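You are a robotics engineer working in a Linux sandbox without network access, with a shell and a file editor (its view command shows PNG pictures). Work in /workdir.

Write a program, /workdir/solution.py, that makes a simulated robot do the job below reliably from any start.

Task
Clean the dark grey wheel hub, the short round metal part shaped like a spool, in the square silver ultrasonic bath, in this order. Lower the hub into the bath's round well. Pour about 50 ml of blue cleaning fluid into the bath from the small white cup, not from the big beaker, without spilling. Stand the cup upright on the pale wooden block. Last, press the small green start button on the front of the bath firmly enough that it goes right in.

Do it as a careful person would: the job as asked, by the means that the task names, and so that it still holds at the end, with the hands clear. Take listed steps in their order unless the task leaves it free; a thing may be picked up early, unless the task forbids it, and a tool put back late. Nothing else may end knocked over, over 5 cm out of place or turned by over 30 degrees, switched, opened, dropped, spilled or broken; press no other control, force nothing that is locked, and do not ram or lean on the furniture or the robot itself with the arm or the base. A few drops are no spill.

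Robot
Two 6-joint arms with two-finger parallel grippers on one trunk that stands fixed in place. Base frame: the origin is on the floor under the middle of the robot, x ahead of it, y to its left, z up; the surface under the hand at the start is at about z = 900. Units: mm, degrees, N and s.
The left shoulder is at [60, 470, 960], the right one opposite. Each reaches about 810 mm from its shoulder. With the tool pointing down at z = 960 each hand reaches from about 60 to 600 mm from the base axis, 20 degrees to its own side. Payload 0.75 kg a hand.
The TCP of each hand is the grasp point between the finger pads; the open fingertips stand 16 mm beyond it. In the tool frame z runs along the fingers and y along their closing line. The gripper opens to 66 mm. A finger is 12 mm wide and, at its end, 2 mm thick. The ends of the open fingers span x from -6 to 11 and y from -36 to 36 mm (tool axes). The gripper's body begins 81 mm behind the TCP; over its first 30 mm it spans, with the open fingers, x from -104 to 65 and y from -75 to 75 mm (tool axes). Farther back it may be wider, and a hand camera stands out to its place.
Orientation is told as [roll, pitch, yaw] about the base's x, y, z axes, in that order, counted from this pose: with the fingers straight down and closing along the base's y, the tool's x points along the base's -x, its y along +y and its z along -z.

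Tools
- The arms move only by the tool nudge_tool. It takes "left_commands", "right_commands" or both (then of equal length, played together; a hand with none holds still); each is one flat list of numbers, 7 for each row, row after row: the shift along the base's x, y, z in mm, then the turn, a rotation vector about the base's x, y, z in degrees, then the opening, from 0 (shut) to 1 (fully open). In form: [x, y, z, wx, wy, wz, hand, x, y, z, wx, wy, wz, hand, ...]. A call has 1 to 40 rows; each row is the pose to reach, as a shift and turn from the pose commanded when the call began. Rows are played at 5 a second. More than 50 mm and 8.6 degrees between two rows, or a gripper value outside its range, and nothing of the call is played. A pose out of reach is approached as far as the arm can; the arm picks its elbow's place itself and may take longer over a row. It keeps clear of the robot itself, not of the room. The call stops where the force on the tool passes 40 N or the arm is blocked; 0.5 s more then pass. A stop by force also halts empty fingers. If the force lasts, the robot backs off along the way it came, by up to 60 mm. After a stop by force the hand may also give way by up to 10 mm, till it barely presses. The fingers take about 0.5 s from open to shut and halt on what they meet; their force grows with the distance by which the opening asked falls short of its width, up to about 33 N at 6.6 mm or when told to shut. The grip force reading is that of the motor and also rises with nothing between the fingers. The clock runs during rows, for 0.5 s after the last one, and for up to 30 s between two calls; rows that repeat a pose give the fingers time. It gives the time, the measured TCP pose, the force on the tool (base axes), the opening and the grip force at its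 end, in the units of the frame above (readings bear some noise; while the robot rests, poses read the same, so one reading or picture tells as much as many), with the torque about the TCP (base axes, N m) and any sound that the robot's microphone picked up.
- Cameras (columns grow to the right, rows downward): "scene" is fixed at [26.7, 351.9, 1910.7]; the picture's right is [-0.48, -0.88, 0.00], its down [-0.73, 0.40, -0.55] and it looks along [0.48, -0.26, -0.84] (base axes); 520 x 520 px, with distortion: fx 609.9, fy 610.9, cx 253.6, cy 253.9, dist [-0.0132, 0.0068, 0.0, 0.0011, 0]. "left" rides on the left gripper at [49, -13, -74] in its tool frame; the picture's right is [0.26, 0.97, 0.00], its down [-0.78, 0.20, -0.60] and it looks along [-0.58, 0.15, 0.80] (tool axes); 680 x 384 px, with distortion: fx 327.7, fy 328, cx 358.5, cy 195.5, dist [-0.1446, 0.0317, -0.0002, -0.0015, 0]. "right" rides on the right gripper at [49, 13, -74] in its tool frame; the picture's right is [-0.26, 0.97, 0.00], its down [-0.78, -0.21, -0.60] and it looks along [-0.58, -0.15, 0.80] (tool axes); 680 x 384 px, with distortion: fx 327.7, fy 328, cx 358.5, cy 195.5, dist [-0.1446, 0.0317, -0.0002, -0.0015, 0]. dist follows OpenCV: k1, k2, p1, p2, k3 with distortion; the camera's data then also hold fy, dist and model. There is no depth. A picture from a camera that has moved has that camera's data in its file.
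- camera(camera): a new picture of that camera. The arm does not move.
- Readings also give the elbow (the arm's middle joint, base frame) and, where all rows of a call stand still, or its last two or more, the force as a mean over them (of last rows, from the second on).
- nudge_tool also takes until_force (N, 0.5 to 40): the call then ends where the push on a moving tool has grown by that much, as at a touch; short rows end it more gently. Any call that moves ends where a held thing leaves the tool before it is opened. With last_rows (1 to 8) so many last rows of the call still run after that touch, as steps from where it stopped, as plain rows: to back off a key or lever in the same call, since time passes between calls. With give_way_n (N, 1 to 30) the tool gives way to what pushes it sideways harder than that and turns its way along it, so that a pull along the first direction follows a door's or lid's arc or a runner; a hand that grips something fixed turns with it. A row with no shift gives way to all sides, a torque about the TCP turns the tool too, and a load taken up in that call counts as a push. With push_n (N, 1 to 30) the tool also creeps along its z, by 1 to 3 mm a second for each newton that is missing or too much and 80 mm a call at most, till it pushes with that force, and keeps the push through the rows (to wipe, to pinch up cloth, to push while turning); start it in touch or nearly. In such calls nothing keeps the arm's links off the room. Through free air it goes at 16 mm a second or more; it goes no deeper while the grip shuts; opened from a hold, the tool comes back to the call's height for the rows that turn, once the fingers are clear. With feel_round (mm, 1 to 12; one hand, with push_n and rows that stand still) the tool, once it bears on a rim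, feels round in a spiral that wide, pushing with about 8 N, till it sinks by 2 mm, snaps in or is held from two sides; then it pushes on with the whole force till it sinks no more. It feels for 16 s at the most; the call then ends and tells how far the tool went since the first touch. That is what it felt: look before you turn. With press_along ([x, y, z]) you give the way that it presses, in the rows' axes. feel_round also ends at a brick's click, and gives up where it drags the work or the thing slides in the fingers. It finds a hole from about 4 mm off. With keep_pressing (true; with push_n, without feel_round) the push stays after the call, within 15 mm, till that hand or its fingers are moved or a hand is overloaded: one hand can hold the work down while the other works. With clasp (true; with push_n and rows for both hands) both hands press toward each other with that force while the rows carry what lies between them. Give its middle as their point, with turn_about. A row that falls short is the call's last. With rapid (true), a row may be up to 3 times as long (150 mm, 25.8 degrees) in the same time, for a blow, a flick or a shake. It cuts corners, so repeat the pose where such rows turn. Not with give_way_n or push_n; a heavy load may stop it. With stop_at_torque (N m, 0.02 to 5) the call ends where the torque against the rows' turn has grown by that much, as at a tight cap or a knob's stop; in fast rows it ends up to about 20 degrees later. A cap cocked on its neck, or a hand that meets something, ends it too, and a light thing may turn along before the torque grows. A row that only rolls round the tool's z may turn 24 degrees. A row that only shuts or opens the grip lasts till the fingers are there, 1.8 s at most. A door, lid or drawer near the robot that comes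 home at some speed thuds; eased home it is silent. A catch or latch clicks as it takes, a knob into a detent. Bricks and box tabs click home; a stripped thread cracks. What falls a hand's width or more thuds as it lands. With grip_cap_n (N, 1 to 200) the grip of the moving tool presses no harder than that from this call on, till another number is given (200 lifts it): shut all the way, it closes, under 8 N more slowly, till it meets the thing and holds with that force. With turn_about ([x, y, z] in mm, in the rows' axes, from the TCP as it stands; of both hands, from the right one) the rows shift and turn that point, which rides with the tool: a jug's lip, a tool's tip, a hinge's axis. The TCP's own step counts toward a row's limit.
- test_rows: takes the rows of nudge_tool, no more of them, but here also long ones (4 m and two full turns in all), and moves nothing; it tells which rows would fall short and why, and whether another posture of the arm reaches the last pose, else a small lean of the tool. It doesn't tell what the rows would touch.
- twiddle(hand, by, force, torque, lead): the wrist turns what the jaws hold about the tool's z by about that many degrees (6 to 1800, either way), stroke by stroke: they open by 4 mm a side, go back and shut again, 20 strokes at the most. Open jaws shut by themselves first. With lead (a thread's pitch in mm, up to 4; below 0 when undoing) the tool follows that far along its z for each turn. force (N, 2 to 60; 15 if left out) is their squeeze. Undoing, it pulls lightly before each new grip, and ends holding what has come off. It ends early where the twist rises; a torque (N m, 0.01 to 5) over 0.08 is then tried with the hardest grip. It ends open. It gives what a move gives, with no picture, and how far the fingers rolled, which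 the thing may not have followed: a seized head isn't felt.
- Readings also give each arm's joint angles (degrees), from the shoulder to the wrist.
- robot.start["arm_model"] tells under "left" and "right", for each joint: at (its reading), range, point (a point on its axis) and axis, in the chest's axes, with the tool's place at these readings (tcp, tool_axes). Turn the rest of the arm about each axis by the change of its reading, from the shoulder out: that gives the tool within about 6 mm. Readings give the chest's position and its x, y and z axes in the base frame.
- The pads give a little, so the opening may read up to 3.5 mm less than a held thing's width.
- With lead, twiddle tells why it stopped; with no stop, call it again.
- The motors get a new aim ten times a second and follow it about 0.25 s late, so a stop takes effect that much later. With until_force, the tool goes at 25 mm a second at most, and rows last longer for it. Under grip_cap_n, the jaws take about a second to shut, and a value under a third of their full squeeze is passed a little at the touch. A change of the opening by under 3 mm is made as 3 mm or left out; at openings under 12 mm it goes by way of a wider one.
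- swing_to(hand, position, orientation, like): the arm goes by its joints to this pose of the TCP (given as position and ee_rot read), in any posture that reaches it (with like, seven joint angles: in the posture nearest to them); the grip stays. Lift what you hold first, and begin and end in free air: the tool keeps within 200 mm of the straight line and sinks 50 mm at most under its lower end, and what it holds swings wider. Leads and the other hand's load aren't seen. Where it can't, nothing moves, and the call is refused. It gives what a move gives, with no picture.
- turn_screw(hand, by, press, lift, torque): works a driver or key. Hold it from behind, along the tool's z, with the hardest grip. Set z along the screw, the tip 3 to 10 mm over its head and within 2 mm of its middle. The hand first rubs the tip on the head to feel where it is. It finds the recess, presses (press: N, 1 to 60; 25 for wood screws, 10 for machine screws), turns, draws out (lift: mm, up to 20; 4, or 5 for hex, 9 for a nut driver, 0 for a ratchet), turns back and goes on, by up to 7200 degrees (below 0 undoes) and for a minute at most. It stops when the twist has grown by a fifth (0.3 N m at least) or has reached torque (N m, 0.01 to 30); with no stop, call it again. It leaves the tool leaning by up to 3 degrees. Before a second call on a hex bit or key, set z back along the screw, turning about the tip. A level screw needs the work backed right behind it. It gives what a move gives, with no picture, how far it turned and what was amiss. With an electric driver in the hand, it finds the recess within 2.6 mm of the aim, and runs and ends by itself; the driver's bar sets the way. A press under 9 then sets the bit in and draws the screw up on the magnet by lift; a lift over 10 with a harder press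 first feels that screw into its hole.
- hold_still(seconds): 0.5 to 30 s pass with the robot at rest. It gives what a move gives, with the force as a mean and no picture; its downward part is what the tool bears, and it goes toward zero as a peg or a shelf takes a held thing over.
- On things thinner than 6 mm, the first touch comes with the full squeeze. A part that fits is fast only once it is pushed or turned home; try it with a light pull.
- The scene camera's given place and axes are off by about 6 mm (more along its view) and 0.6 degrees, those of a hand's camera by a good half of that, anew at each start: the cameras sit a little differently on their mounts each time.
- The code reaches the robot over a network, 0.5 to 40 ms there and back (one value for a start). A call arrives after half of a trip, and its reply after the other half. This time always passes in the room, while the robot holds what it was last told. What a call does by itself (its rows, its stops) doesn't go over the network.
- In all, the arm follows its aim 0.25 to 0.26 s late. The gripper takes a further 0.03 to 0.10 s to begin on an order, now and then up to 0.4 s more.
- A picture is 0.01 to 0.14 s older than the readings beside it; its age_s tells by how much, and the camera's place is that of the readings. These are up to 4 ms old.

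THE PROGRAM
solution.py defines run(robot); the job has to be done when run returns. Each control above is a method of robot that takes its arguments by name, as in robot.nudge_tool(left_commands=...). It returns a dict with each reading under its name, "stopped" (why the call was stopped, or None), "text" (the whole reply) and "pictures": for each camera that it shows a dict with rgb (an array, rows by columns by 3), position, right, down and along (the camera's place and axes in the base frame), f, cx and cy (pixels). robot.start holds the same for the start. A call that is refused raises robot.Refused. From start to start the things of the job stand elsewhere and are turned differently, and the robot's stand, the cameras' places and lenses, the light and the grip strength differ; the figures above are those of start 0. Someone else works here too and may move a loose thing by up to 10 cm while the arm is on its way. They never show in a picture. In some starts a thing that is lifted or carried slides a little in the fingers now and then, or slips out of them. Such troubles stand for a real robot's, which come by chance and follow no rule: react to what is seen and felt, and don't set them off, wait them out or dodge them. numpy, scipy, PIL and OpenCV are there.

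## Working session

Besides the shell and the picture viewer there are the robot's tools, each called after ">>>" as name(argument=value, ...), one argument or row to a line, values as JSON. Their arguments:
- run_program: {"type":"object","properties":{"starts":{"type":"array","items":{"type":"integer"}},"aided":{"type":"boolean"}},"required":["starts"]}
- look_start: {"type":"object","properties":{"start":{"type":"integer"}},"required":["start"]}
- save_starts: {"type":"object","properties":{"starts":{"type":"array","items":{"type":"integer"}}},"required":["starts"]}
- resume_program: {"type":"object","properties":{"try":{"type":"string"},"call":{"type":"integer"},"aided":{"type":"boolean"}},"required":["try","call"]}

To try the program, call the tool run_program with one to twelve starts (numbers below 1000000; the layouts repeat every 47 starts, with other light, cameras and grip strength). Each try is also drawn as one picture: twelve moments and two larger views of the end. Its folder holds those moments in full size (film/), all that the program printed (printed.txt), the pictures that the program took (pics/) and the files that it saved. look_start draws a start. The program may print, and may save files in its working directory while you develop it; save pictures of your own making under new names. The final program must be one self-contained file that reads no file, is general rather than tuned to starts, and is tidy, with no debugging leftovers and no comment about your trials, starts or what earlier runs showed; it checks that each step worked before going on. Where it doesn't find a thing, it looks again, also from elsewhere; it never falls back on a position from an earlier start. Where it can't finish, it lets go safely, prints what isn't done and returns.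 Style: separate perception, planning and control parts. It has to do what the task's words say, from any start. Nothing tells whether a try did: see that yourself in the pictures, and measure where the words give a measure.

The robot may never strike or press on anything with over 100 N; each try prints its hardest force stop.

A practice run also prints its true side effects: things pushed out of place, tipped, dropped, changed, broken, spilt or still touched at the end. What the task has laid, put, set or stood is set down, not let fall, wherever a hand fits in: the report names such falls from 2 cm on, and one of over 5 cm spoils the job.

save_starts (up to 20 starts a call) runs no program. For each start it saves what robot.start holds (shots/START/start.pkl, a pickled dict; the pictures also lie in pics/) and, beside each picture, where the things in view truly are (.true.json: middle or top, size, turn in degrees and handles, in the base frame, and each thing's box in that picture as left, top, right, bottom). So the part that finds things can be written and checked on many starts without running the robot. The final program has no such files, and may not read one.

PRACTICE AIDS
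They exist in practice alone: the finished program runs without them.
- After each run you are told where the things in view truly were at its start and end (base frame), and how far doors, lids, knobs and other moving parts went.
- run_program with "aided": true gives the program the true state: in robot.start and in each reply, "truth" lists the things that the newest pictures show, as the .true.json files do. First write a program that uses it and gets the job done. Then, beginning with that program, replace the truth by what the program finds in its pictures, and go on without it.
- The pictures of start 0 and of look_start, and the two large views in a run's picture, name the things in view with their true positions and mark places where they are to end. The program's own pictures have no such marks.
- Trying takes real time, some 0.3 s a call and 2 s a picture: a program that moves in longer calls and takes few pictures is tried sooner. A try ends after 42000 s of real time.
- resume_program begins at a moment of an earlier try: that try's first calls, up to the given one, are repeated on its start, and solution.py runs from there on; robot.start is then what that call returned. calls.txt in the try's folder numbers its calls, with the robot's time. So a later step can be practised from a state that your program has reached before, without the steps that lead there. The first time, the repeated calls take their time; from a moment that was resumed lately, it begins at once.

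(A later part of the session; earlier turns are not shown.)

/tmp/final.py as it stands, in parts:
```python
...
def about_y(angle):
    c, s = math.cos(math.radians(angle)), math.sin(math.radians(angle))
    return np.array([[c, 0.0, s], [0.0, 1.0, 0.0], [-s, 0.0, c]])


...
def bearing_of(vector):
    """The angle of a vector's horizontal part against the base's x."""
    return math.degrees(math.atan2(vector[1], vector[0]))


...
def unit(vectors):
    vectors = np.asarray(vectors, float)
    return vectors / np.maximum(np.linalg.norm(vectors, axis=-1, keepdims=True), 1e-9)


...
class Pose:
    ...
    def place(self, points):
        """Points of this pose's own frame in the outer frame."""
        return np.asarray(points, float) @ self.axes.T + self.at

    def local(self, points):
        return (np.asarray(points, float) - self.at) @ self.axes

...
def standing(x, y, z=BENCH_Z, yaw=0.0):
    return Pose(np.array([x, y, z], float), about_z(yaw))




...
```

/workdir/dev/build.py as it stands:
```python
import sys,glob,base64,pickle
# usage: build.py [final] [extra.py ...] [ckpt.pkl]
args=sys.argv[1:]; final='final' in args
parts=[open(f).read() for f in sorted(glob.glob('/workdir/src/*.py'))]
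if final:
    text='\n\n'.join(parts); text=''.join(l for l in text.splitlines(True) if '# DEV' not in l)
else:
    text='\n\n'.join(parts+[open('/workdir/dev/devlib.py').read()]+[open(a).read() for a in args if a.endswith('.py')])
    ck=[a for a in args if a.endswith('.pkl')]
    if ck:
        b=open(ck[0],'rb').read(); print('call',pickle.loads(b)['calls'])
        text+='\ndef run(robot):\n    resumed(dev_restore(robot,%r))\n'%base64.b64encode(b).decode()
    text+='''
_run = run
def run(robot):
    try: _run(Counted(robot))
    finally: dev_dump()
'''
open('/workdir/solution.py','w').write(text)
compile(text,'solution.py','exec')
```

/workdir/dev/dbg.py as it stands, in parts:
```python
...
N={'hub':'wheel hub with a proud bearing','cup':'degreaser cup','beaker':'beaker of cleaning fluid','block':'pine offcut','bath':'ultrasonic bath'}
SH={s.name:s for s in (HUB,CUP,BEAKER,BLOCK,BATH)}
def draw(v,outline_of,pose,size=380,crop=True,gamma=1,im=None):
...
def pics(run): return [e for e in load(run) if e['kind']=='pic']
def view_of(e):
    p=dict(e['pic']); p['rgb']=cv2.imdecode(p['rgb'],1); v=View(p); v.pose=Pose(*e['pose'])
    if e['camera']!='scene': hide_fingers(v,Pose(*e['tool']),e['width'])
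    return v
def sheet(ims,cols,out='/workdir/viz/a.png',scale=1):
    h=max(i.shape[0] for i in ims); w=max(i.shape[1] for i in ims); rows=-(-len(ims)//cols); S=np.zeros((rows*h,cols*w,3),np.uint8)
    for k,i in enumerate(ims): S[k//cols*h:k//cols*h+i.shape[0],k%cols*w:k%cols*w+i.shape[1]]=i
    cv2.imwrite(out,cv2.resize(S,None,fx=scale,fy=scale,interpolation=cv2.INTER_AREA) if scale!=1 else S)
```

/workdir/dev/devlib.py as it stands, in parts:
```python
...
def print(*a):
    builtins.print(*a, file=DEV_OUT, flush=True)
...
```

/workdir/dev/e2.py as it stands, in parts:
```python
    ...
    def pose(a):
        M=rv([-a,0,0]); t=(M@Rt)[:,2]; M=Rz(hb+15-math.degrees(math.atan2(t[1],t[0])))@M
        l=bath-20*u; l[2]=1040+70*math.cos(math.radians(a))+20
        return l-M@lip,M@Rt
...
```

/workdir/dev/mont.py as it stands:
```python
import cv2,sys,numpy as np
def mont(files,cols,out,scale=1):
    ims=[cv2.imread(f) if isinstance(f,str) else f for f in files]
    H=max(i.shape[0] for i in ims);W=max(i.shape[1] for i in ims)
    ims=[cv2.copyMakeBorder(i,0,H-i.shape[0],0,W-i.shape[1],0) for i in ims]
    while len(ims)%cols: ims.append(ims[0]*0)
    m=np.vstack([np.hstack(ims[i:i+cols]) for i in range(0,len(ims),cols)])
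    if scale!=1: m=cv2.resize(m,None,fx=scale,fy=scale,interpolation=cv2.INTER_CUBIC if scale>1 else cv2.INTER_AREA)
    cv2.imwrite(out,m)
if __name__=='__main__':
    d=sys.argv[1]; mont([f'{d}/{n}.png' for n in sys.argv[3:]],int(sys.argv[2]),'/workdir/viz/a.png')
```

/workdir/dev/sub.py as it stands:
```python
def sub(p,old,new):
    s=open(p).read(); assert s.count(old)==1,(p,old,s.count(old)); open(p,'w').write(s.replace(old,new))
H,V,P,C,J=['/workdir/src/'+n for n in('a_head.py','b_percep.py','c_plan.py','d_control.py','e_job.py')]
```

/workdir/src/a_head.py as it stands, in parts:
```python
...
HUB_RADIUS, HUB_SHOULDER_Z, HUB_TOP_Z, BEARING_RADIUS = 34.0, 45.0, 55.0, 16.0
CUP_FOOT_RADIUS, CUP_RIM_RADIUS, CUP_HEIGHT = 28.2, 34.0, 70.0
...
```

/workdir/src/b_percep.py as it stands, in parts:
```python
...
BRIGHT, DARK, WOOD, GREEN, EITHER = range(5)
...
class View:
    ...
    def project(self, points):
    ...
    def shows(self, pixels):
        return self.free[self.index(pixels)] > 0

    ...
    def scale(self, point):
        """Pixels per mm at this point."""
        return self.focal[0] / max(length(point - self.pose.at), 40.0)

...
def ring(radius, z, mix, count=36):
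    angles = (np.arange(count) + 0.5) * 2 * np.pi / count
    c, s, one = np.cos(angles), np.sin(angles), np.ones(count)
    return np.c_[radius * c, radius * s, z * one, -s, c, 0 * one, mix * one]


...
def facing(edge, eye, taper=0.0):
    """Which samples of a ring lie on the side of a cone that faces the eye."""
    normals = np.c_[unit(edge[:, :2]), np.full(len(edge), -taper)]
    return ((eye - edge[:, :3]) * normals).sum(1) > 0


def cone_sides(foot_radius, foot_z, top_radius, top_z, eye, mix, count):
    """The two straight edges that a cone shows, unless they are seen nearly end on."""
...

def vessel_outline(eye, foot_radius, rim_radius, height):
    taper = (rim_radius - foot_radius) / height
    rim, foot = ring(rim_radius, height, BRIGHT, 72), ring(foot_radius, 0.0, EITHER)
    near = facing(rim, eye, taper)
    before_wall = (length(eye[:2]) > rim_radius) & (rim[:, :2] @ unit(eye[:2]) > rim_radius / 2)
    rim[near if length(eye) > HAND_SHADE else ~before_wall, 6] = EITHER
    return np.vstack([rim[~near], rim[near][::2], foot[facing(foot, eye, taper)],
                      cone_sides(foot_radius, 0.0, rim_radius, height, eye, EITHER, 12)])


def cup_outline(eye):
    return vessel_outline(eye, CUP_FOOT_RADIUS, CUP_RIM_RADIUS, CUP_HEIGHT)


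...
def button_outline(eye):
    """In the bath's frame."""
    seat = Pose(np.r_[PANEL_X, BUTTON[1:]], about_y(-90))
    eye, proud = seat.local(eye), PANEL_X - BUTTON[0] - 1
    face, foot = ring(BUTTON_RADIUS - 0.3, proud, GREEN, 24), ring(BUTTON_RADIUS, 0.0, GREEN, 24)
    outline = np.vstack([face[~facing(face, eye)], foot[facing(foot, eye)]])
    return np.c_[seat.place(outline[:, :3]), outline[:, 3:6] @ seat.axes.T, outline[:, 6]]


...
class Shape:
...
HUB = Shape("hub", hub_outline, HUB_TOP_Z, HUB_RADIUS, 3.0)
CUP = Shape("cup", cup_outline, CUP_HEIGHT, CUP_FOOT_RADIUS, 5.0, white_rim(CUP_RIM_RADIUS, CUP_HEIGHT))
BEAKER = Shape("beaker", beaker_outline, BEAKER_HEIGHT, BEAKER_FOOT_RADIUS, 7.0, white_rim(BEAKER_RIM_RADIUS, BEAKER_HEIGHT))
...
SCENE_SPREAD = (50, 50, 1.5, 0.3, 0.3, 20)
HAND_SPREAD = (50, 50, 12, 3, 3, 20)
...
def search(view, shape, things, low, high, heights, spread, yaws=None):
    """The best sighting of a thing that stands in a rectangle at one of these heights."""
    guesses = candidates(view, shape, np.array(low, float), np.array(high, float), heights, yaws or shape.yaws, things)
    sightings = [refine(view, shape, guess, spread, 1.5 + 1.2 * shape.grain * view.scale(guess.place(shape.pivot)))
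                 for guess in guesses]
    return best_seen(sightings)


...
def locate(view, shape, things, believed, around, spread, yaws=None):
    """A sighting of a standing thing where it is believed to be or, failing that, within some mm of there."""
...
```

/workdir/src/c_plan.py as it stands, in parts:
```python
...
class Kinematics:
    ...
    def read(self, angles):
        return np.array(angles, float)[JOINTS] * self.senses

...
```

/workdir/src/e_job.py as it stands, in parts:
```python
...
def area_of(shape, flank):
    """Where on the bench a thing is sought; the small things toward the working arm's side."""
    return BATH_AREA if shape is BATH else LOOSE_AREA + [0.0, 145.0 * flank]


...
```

>>> resume_program(
  try="038_start967",
  call=102,
  aided=true,
)

```text
start 967: the program crashed; ended at 156 s after 20 calls; force stops 0; side effects: degreaser cup is still touched; picture: runs/039_start967/film.png
truly, at the start (base frame, mm): wheel hub with a proud bearing middle [306.0, 112.0, 922.0], turned 161.0 degrees; ultrasonic bath middle [688.0, 165.0, 970.0], turned -92.0 degrees; degreaser cup middle [503.0, 204.0, 935.0], turned 32.0 degrees; pine offcut middle [330.0, -53.0, 917.0], turned -58.0 degrees; ultrasonic bath start button middle [580.0, 103.0, 935.0], slid to -0.0 (shut 0.0, open 4.0); tarnished brass strip middle [329.0, -465.0, 906.0], turned 90.0 degrees; beaker of cleaning fluid middle [468.0, 380.0, 965.0], turned 90.0 degrees; red charger lead middle [451.0, 565.0, 908.0]; red charger clip middle [488.0, 610.0, 946.0], turned 90.0 degrees; oily rag middle [370.0, 294.0, 902.0], its own corners [[425.0, 267.0, 901.0], [423.0, 267.0, 903.0], [315.0, 269.0, 903.0], [316.0, 269.0, 901.0]], 72% lying open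; greasy sprocket middle [360.0, -700.0, 901.0], turned 90.0 degrees; rusty steel bar middle [388.0, -250.0, 906.0], turned -90.0 degrees; black charger clip middle [488.0, 690.0, 946.0], turned 90.0 degrees; black charger lead middle [451.0, 735.0, 908.0]; hub bearing middle [306.0, 112.0, 950.0], slid to 0.0 (shut 0.0, open 9.0); car charger dial middle [647.0, 608.0, 975.0], turned to 0.0 degrees (shut 0.0, open 140.0)
truly, at the end (base frame, mm): wheel hub with a proud bearing middle [692.0, 157.0, 996.0], turned -156.0 degrees; ultrasonic bath middle [723.0, 163.0, 970.0], turned -93.0 degrees; degreaser cup middle [642.0, 250.0, 1160.0], turned 31.0 degrees; pine offcut middle [330.0, -53.0, 917.0], turned -58.0 degrees; ultrasonic bath start button middle [614.0, 103.0, 935.0], slid to -0.0 (shut 0.0, open 4.0); hub bearing middle [692.0, 157.0, 1024.0], slid to 0.0 (shut 0.0, open 9.0); earth strip middle [810.0, 226.0, 1315.0], turned -95.0 degrees; earth strips drawer middle [817.0, 213.0, 1323.0], slid to 0.0 (shut 0.0, open 115.0); bell strips drawer middle [817.0, 328.0, 1323.0], slid to 0.0 (shut 0.0, open 115.0); ultrasonic bath plug middle [887.0, 150.0, 1080.0], turned -90.0 degrees; speaker strip middle [813.0, 109.0, 1315.0], turned -97.0 degrees; beaker of cleaning fluid middle [468.0, 380.0, 965.0], turned 90.0 degrees; speaker strips drawer middle [817.0, 98.0, 1323.0], slid to 0.0 (shut 0.0, open 115.0); tarnished brass strip middle [329.0, -465.0, 906.0], turned 90.0 degrees; rusty steel bar middle [388.0, -250.0, 906.0], turned -90.0 degrees; speaker relays drawer middle [817.0, 213.0, 1395.0], slid to 0.0 (shut 0.0, open 115.0)
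truly, parts that move: ultrasonic bath start button slides from 0 (shut) to 4 (open) mm: -0 at the start, -0 to -0 on the way, -0 at the end; hub bearing slides from 0 (shut) to 9 (open) mm: 0 at the start, 0 to 0 on the way, 0 at the end; car charger dial turns from 0 (shut) to 140 (open) degrees: 0 at the start, 0 to 0 on the way, 0 at the end; bench polisher switch turns from -14 (shut) to 14 (open) degrees: -14 at the start, -14 to -14 on the way, -14 at the end; earth strips drawer slides from 0 (shut) to 115 (open) mm: 0 at the start, 0 to 0 on the way, 0 at the end; bell strips drawer slides from 0 (shut) to 115 (open) mm: 0 at the start, 0 to 0 on the way, 0 at the end; speaker strips drawer slides from 0 (shut) to 115 (open) mm: 0 at the start, 0 to 0 on the way, 0 at the end; wire wheel and mop turns from 0 (shut) to 360 (open) degrees: 0 at the start, 0 to 0 on the way, 0 at the end
0 144.5 [700.9, 127.5, 1082.9] [1.2, -0.9, -3.8] [-0.03, -0.33, 0.05] [[688.0, 165.0, 970.0]]
1 145.8 [701.2, 127.8, 1083.0] [-1.8, -0.1, -5.7] [-0.05, -0.44, 0.1] [[688.0, 165.0, 970.0]]
2 146.7 [700.4, 127.6, 1087.8] [12.6, -5.2, 3.7] [0.16, 0.37, -0.14] [[688.0, 165.0, 970.0]]
3 147.9 [700.2, 127.1, 1088.2] [1.6, -0.9, -0.1] [0.25, 0.1, -0.03] [[708.0, 164.0, 970.0]]
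4 149.0 [700.1, 127.0, 1088.2] [0.9, -0.9, -0.4] [0.23, 0.11, -0.03] [[723.0, 163.0, 970.0]]
5 150.2 [701.1, 127.9, 1087.4] [-15.8, 8.1, -9.1] [-0.3, -0.26, 0.05] [[723.0, 163.0, 970.0]]
6 151.3 [673.1, 158.3, 1115.7] [26.4, -11.5, 5.8] [-0.27, -0.26, -0.01] [[723.0, 163.0, 970.0]]
7 152.7 [587.2, 260.0, 1188.6] [23.8, -12.0, 13.5] [-0.21, -0.25, -0.12] [[723.0, 163.0, 970.0]]
8 154.1 [563.3, 284.0, 1208.6] [-8.1, 4.1, -12.5] [-0.22, -0.32, -0.14] [[723.0, 163.0, 970.0]]
9 155.6 [633.9, 250.2, 1148.8] [1.1, 0.0, 4.8] [0.02, 0.41, 0.05] [[723.0, 163.0, 970.0]]
Traceback (most recent call last):
  File "solution.py", line 8, in run
    raise SystemError("experiment only")
SystemError: experiment only
```

```bash
cd /workdir; ls runs/039_start967/pics | head -30; python3 - <<'EOF'
import cv2,glob,numpy as np
f=sorted(glob.glob('/workdir/runs/039_start967/pics/*right.png'))
ims=[cv2.imread(x) for x in f[-10:]]
print(len(f))
S=np.vstack([np.hstack([ims[1],ims[2]]),np.hstack([ims[3],ims[4]])])
cv2.imwrite('/workdir/viz/a.png',S)
EOF
```

```text
121_left.json
121_left.png
123_right.json
123_right.png
126_right.json
126_right.png
128_right.json
128_right.png
130_right.json
130_right.png
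132_right.json
132_right.png
134_right.json
134_right.png
136_right.json
136_right.png
138_right.json
138_right.png
141_right.json
141_right.png
143_right.json
143_right.png
10
```

View /workdir/viz/a.png

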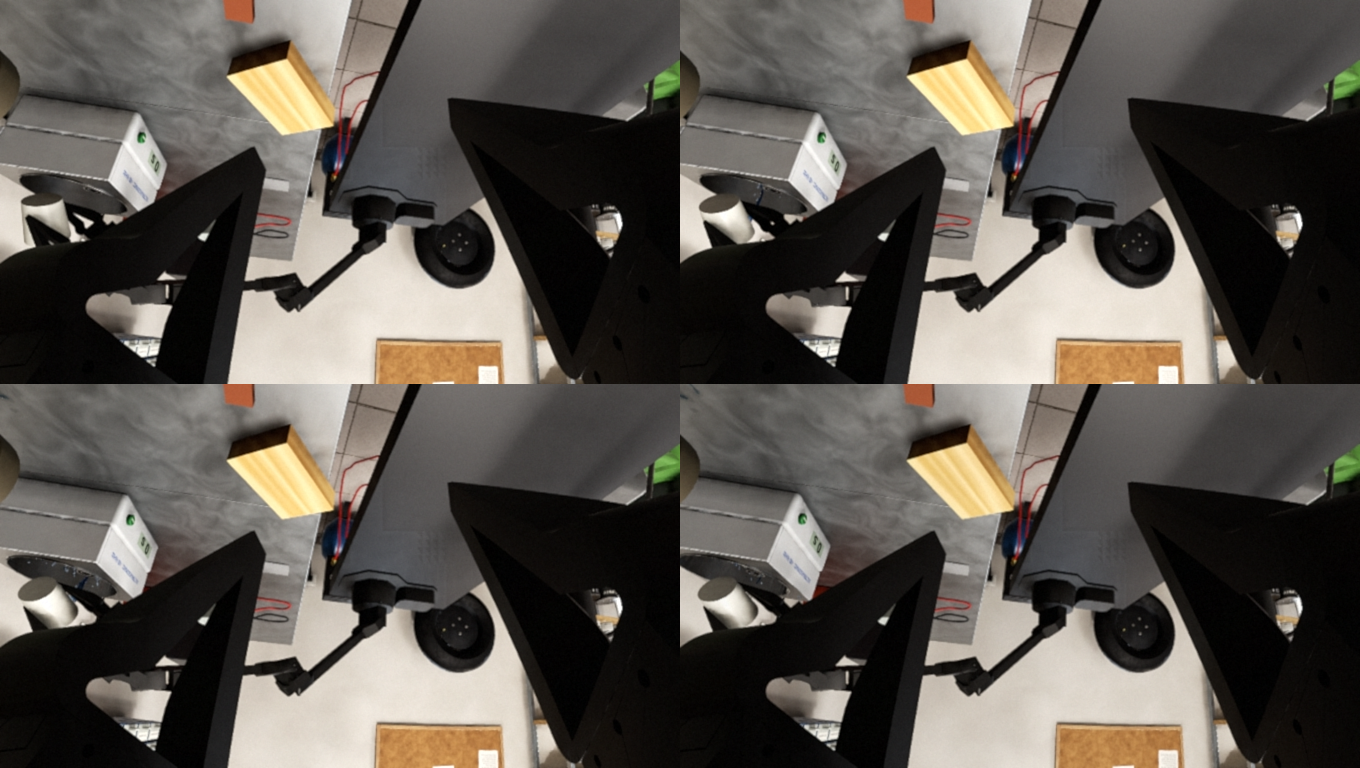

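```bash
cd /workdir; python3 dev/build.py; cat dev/force_lying.py; python3 - <<'EOF'
exec(open('/workdir/dev/dbg.py').read())
ims=[]
for run in ('38.973','25.12'):
    P=pics(run); n=0
    for k,e in enumerate(P):
        T={t['name']:t for t in e['truth'] or []}; h=T.get(N['hub'])
        if h and k>16 and n<3:
            v=view_of(e); px=v.project(np.array(h['centre']))
            if v.shows(px) and (e['camera']!='scene' or n==0):
                n+=1; print(run,k,e['camera'],h)
                s=380/(130*v.scale(np.array(h['centre']))); M=np.array([[s,0,190-s*px[0]],[0,s,190-s*px[1]]])
                ims.append(cv2.warpAffine(v.rgb[...,::-1].astype('uint8'),M,(380,380),flags=cv2.INTER_CUBIC))
sheet(ims,3)
EOF
```

```text
_visit = Job.visit
def _blind(self, shape, distance, side=0, height=BENCH_Z):
    seen = _visit(self, shape, distance, side, height)
    return seen and not (shape is HUB and height > BENCH_Z + 30)
Job.visit = _blind
38.973 19 scene {'name': 'wheel hub with a proud bearing', 'centre': [265.0, 509.0, 933.0], 'size': [68.0, 68.0, 45.0], 'yaw': 19.0, 'tilt': 88, 'foot_top_z': [891.0, 976.0]}
38.973 21 right {'name': 'wheel hub with a proud bearing', 'centre': [265.0, 509.0, 933.0], 'size': [68.0, 68.0, 45.0], 'yaw': 19.0, 'tilt': 88, 'foot_top_z': [891.0, 976.0]}
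38.973 23 left {'name': 'wheel hub with a proud bearing', 'centre': [265.0, 509.0, 933.0], 'size': [68.0, 68.0, 45.0], 'yaw': 19.0, 'tilt': 88, 'foot_top_z': [891.0, 976.0]}
25.12 17 scene {'name': 'wheel hub with a proud bearing', 'centre': [655.0, 286.0, 1007.0], 'size': [68.0, 68.0, 45.0], 'yaw': -105.0, 'tilt': 91, 'foot_top_z': [963.0, 1050.0]}
25.12 18 left {'name': 'wheel hub with a proud bearing', 'centre': [655.0, 286.0, 1007.0], 'size': [68.0, 68.0, 45.0], 'yaw': -105.0, 'tilt': 91, 'foot_top_z': [963.0, 1050.0]}
25.12 21 left {'name': 'wheel hub with a proud bearing', 'centre': [655.0, 286.0, 1007.0], 'size': [68.0, 68.0, 45.0], 'yaw': -105.0, 'tilt': 91, 'foot_top_z': [963.0, 1050.0]}
```

View /workdir/viz/a.png

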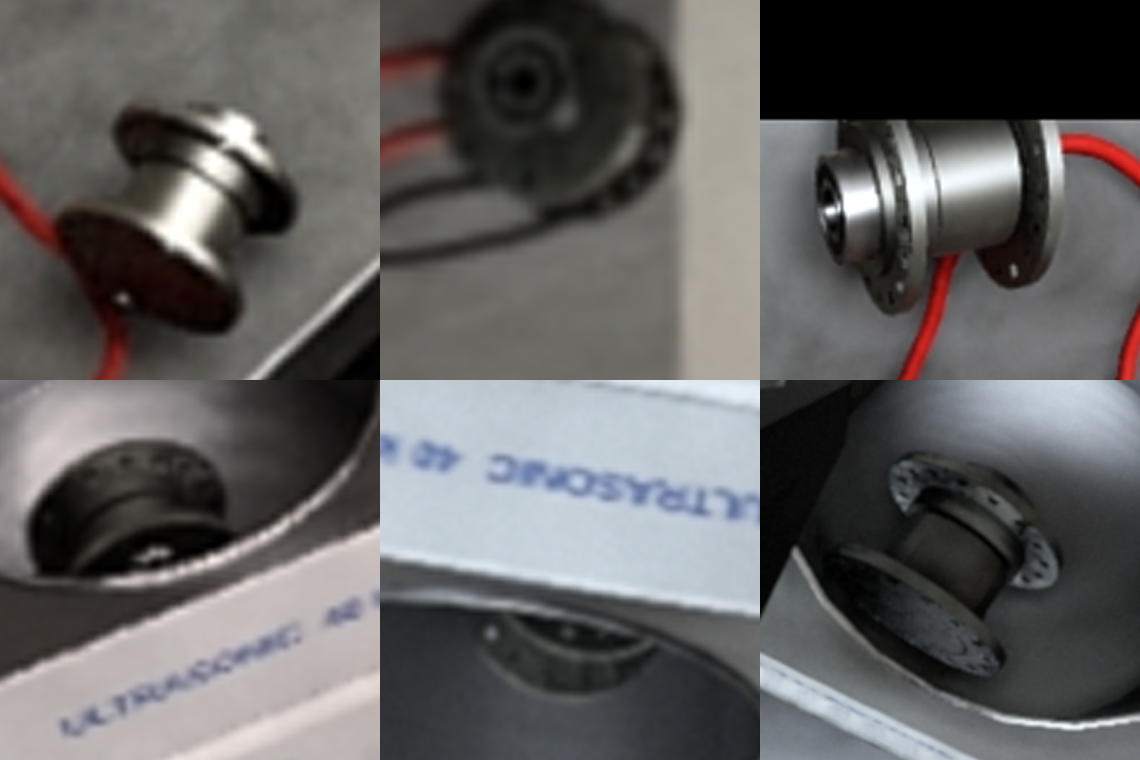

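```bash
cd /workdir; sed -n 1,174p src/c_plan.py
```

```text
# ----------------------------------------------------------------------------
# Planning: the arm's kinematics
# ----------------------------------------------------------------------------

JOINTS = [0, 1, 3, 4, 5, 6]  # the six of the seven told joints that move
LEAST_BEND, EASY_BEND = 7.0, 50.0  # of the elbow
SLACK_BEND = 24.0  # below it, some degrees of the elbow hardly change the reach
TRAVEL_SLACK = 100.0


def aim(heading, tilt, rolled=False):
    """Tool axes that point outward by tilt from straight down; rolled puts the camera on top."""
    return about_z(heading) @ about_y(-tilt) @ TOOL_DOWN @ about_z(180.0 * rolled)


def resampled(path, marks, wanted):
    return np.stack([np.interp(wanted, marks, angles) for angles in np.transpose(path)], 1)


class Kinematics:
    """A waist, two links in a vertical plane and a three-axis wrist that stays bent one way."""

    def __init__(self, start, side):
        model = start["arm_model"][side]
        shoulder, elbow, wrist = (np.array(model["point"][k], float) for k in (1, 3, 5))
        self.shoulder = np.array(start["chest position"], float) + shoulder
        self.flank = int(np.sign(self.shoulder[1]))  # 1 for the left arm, -1 for the right
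        self.upper, self.fore = length(elbow - shoulder), length(wrist - elbow)
        self.hand = length(np.array(model["tcp"]) - wrist)
        sense = float(np.sign(model["axis"][0][2]))
        self.senses = np.array([sense, 1, 1, sense, 1, sense])
        outward = (elbow - shoulder) @ about_z(sense * model["at"][0])[:, 0]
        self.crank = math.degrees(math.atan2(outward, elbow[2] - shoulder[2])) - model["at"][1]
        self.limits = np.array(model["range"], float)[JOINTS]
        self.limits[2, 0], self.limits[4, 0] = self.crank, 0.0

    def read(self, angles):
        return np.array(angles, float)[JOINTS] * self.senses

    def elbow(self, q):
        return self.shoulder + (about_z(q[0]) @ about_y(q[1] + self.crank))[:, 2] * self.upper

    def forward(self, q):
        forearm = about_z(q[0]) @ about_y(q[1] + q[2])
        axes = forearm @ about_z(q[3]) @ about_y(q[4]) @ about_z(q[5])
        return Pose(self.elbow(q) + forearm[:, 2] * self.fore + axes[:, 2] * self.hand, axes)

    def inverse(self, pose):
        """The joint angles for a tool pose; a pose too far off gives the stretched arm."""
        wrist = pose.at - pose.axes[:, 2] * self.hand - self.shoulder
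        cosine = (wrist @ wrist - self.upper ** 2 - self.fore ** 2) / (2 * self.upper * self.fore)
        bend = max(math.acos(np.clip(cosine, -1, 1)), math.radians(LEAST_BEND))
        rise = (math.atan2(length(wrist[:2]), wrist[2])
                - math.atan2(self.fore * math.sin(bend), self.upper + self.fore * math.cos(bend)))
        return self.pointing([bearing_of(wrist), math.degrees(rise) - self.crank, math.degrees(bend) + self.crank], pose.axes)

    def pointing(self, q, axes):
        """The joint angles that keep waist, shoulder and elbow of q and give the tool these axes."""
        rest = (about_z(q[0]) @ about_y(q[1] + q[2])).T @ axes
        return np.r_[q[:3], bearing_of(rest[:, 2]), math.degrees(math.acos(np.clip(rest[2, 2], -1, 1))),
                     bearing_of([-rest[2, 0], rest[2, 1]])]

    def with_elbow(self, q, elbow):
        """The joint angles with another elbow that, near full reach, give almost the same tool pose."""
        return self.pointing([q[0], q[1] - (elbow - q[2]) / 2, elbow], self.forward(q).axes)

    def bend(self, pose):
        return self.inverse(pose)[2] - self.crank

    def spare(self, pose):
        """By how many degrees the joints stay off their ends, the stretched arm and the straight wrist."""
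        q = self.inverse(pose)
        return float(min((q - self.limits[:, 0] - [6, 4, 11, 7, 14, 7]).min(), (self.limits[:, 1] - 7 - q).min()))

    def heading(self, point):
        return bearing_of(point - self.shoulder)

    def distance(self, point):
        return length((point - self.shoulder)[:2])

    def outward(self, point):
        return about_z(self.heading(point))[:, 0]

    def swung(self, pose, angle):
        return standing(*self.shoulder, angle) @ pose.shifted(-self.shoulder)

    def strides(self, path):
        """How far the tool shifts and turns from each row of joint angles to the next."""
        poses = [self.forward(q) for q in path]
        return np.transpose([(length(b.at - a.at), length(turn_vector(b.axes @ a.axes.T))) for a, b in zip(poses, poses[1:])])

    def way(self, q, end):
        """Joint angles along an even way round the shoulder, from q to a tool pose."""
        start, last = self.forward(q), self.inverse(end)
        if max(q[2], last[2]) - self.crank < SLACK_BEND and abs(q[2] - last[2]) < 6:
            last = self.with_elbow(last, q[2])
            end = self.forward(last)
        shares = np.linspace(0, 1, 3 + int(np.abs(last - q).max() / 2))[1:]
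        swing, roll = self.heading(end.at) - self.heading(start.at), last[5] - q[5]
        end = self.swung(Pose(end.at, end.axes @ about_z(-roll)), -swing)
        six = np.r_[end.at - start.at, turn_vector(end.axes @ start.axes.T)]
        way = np.array([self.inverse(self.swung(start.nudged(share * six, np.zeros(3)), share * swing)) for share in shares])
        way[:, 5] = q[5] + (way[:, 5] - q[5] + 180) % 360 - 180 + shares * roll
        return list(way)

    def headroom(self, path):
        return min(headroom(self.forward(q).place(HAND_BODY)) for q in path)

    def arches(self, path, slack):
        """Legs that keep above a path, by at most slack mm, with shoulder and elbow rising and then sinking together."""
        shares = np.linspace(0, 1, 7)
        for apex in (0.0, 1.0, 0.5) if slack < TRAVEL_SLACK else (0.5, 0.0, 1.0):
            even = resampled(path, np.linspace(0, 1, len(path)), np.r_[apex * shares, apex + (1 - apex) * shares[1:]])
            top, halves = even[:, 1:3].min(0), (even[:7, 1:3], even[:5:-1, 1:3])
            rising, sinking = (np.minimum(np.minimum.accumulate(half), half[0] + shares[:, None] * (top - half[0]))
                               for half in halves)
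            arch = np.vstack([rising, sinking[-2::-1]])
            if (np.radians(even[:, 1:3] - arch) @ [self.upper + self.fore, self.fore]).max() <= slack:
                arch = np.array([self.pointing(np.r_[q[0], angles], self.forward(q).axes) for q, angles in zip(even, arch)])
                arch[:, 5] = even[:, 5] + (arch[:, 5] - even[:, 5] + 180) % 360 - 180
                if self.headroom(arch) > min(self.headroom(even) - 8, 28.0):
                    return [arch[:7], arch[6:]]
        even = resampled(path, np.linspace(0, 1, len(path)), np.linspace(0, 1, 13))
        return self.arches(even[:7], slack) + self.arches(even[6:], slack)

    def legs(self, path, slack, least_bend):
        """Splits a path so that near full reach shoulder and elbow never turn against each other.

        If they do, their friction reads as a force large enough to stop the arm.
        """
        steps, legs, end = np.diff(path, axis=0), [path[:1]], 0
        for stretched, run in itertools.groupby(np.minimum(path[1:, 2], path[:-1, 2]) < least_bend + self.crank):
            start, end = end, end + len(list(run))
            opposed = start + np.flatnonzero(stretched * steps[start:end, 1] * steps[start:end, 2] < 0)
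            parts = [path[start:end + 1]]
            if len(opposed):
                parts = self.arches(path[opposed[0]:opposed[-1] + 2], slack)
                parts[0] = np.vstack([path[start:opposed[0]], parts[0]])
                parts[-1] = np.vstack([parts[-1], path[opposed[-1] + 2:end + 1]])
            legs[-1:] = [np.vstack([legs[-1], parts[0][1:]]), *parts[1:]]
        return [leg for leg in legs if np.ptp(leg, axis=0).max() > 0.15] or [path]

    def pitched(self, pose, pivot, angle):
        return pose.nudged(np.r_[0, 0, 0, np.cross(self.outward(pivot), UP) * angle], pose.local(pivot))

    def leaned(self, pose, pivot, most):
        """The pose, pitched up about a point by the least angle that brings it in reach; None if none does."""
        tipped = (self.pitched(pose, pivot, angle) for angle in range(most + 1))
        return next((pose for pose in tipped if self.spare(pose) > 0), None)

    def carried(self, pose, pivot, shift):
        """The pose with a point of it shifted; near full reach it pitches about that point, so that the elbow keeps its bend."""
        bend, pose, pivot, angle = min(self.bend(pose), EASY_BEND), pose.shifted(shift), pivot + shift, -25.0
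        if bend == EASY_BEND <= self.bend(pose):
            return pose
        for step in 30.0 / 2 ** np.arange(11):
            angle += step * (self.bend(self.pitched(pose, pivot, angle + step)) < bend)
        return self.pitched(pose, pivot, angle)


class Calibration:
    """How far the joints truly stand from their readings, learnt from what is seen to be level."""
    DOUBT = np.array([0.2, 0.7, 1.0, 2.0, 2.5, 2.5])

    def __init__(self, kinematics):
        self.kinematics, self.offsets, self.covariance = kinematics, np.zeros(6), np.diag(self.DOUBT ** 2)
        self.last = np.zeros(6)

    def learn(self, q, seen, height, noise):
        """A Kalman step for a level thing at a known height; seen is its pose in the tool's frame."""
        def faults(offsets):
            pose = self.kinematics.forward(q + offsets) @ seen
            return np.r_[np.degrees(pose.axes[:2, 2]), pose.at[2] - height]
```

```bash
cd /workdir; cp -r src old/src_before_lying; cat > /tmp/e.py <<'EOF'
exec(open('/workdir/dev/sub.py').read())
sub(H,'''CUP_FOOT_RADIUS, CUP_RIM''','''WAIST_RADIUS, WAIST_Z = 21.0, 19.0  # of the hub
CUP_FOOT_RADIUS, CUP_RIM''')
sub(V,'''def vessel_outline(''','''ON_ITS_SIDE = Pose(np.array([-WAIST_Z, 0.0, HUB_RADIUS]), about_y(90))
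HUB_PROFILE = np.array([(0, 34), (4, 34), (4.1, 21), (37.9, 21), (38, 34), (42, 34), (42.1, 22), (45, 22), (45.1, 16), (55, 16)])


def placed(pose, outline):
    return np.c_[pose.place(outline[:, :3]), outline[:, 3:6] @ pose.axes.T, outline[:, 6]]


def lying_hub_outline(eye):
    """The hub lies with its waist over the origin and its bearing toward x."""
    eye = ON_ITS_SIDE.local(eye)
    outline = np.vstack([ring(HUB_RADIUS, z, EITHER, 40) for z in (0.0, 4.0, 38.0, 42.0)]
                        + [ring(BEARING_RADIUS, z, EITHER, 30) for z in (HUB_SHOULDER_Z, HUB_TOP_Z)]
                        + [cone_sides(WAIST_RADIUS, 4.0, WAIST_RADIUS, 33.0, eye, EITHER, 9),
                           cone_sides(BEARING_RADIUS, HUB_SHOULDER_Z, BEARING_RADIUS, HUB_TOP_Z, eye, EITHER, 4)])
    sight = outline[:, None, :3] + np.arange(1.0, 80.0, 2.0)[:, None] * unit(eye - outline[:, None, :3])
    hidden = np.linalg.norm(sight[..., :2], axis=2) < np.interp(sight[..., 2], *HUB_PROFILE.T, 0, 0) - 0.3
    return placed(ON_ITS_SIDE, outline[~hidden.any(1)])


def vessel_outline(''')
sub(V,'''    outline = np.vstack([face[~facing(face, eye)], foot[facing(foot, eye)]])
    return np.c_[seat.place(outline[:, :3]), outline[:, 3:6] @ seat.axes.T, outline[:, 6]]
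''','''    return placed(seat, np.vstack([face[~facing(face, eye)], foot[facing(foot, eye)]]))
''')
sub(V,'''CUP = Shape("cup"''','''LYING_HUB = Shape("lying hub", lying_hub_outline, 2 * HUB_RADIUS, WAIST_RADIUS, 4.0, yaws=tuple(range(0, 360, 12)))
CUP = Shape("cup"''')
EOF
python3 /tmp/e.py; sed -i "s/^NAMES={/NAMES={'lying hub':'wheel hub with a proud bearing',/" dev/devlib.py; sed -i "s/^N={/N={'lying hub':'wheel hub with a proud bearing',/; s/for s in (HUB,CUP,BEAKER,BLOCK,BATH)}/for s in (HUB,LYING_HUB,CUP,BEAKER,BLOCK,BATH)}/" dev/dbg.py
python3 - <<'EOF'
exec(open('/workdir/dev/dbg.py').read())
P=pics('38.973'); ims=[]
things={SH[f[0]]:Pose(f[1],f[2]) for f in P[0]['fits'] if f[0]!='hub'}
for k in (19,22,28):
    v=view_of(P[k]); t=time.time(); s=search(v,LYING_HUB,things,*area_of(HUB,1),[900],SCENE_SPREAD); print(k,s.pose.at.round(0),bearing_of(s.pose.axes[:,0]),s.support,time.time()-t)
    ims.append(draw(v,lying_hub_outline,s.pose))
for k in (23,32,41):
    v=view_of(P[k]); t=time.time(); s=locate(v,LYING_HUB,things,standing(262,518),130,HAND_SPREAD); print(k,s.pose.at.round(0),bearing_of(s.pose.axes[:,0]),s.support,s.in_view,time.time()-t)
    ims.append(draw(v,lying_hub_outline,s.pose))
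sheet(ims,3)
EOF
```

```text
19 [260. 521. 900.] -69.91387034494844 0.7681387066841125 4.930062294006348
22 [260. 521. 900.] -69.84857929030922 0.7523711919784546 4.982158422470093
28 [260. 521. 900.] -70.03610410790814 0.7560070157051086 4.559542179107666
23 [389. 610. 919.] 44.62581769066178 0.47461679577827454 1.0 2.487643003463745
32 [264. 502. 900.] 107.30431715623678 0.760826826095581 0.5985401459854015 2.453329563140869
41 [289. 553. 879.] 81.87698048860514 0.41732344031333923 1.0 2.463829517364502
```

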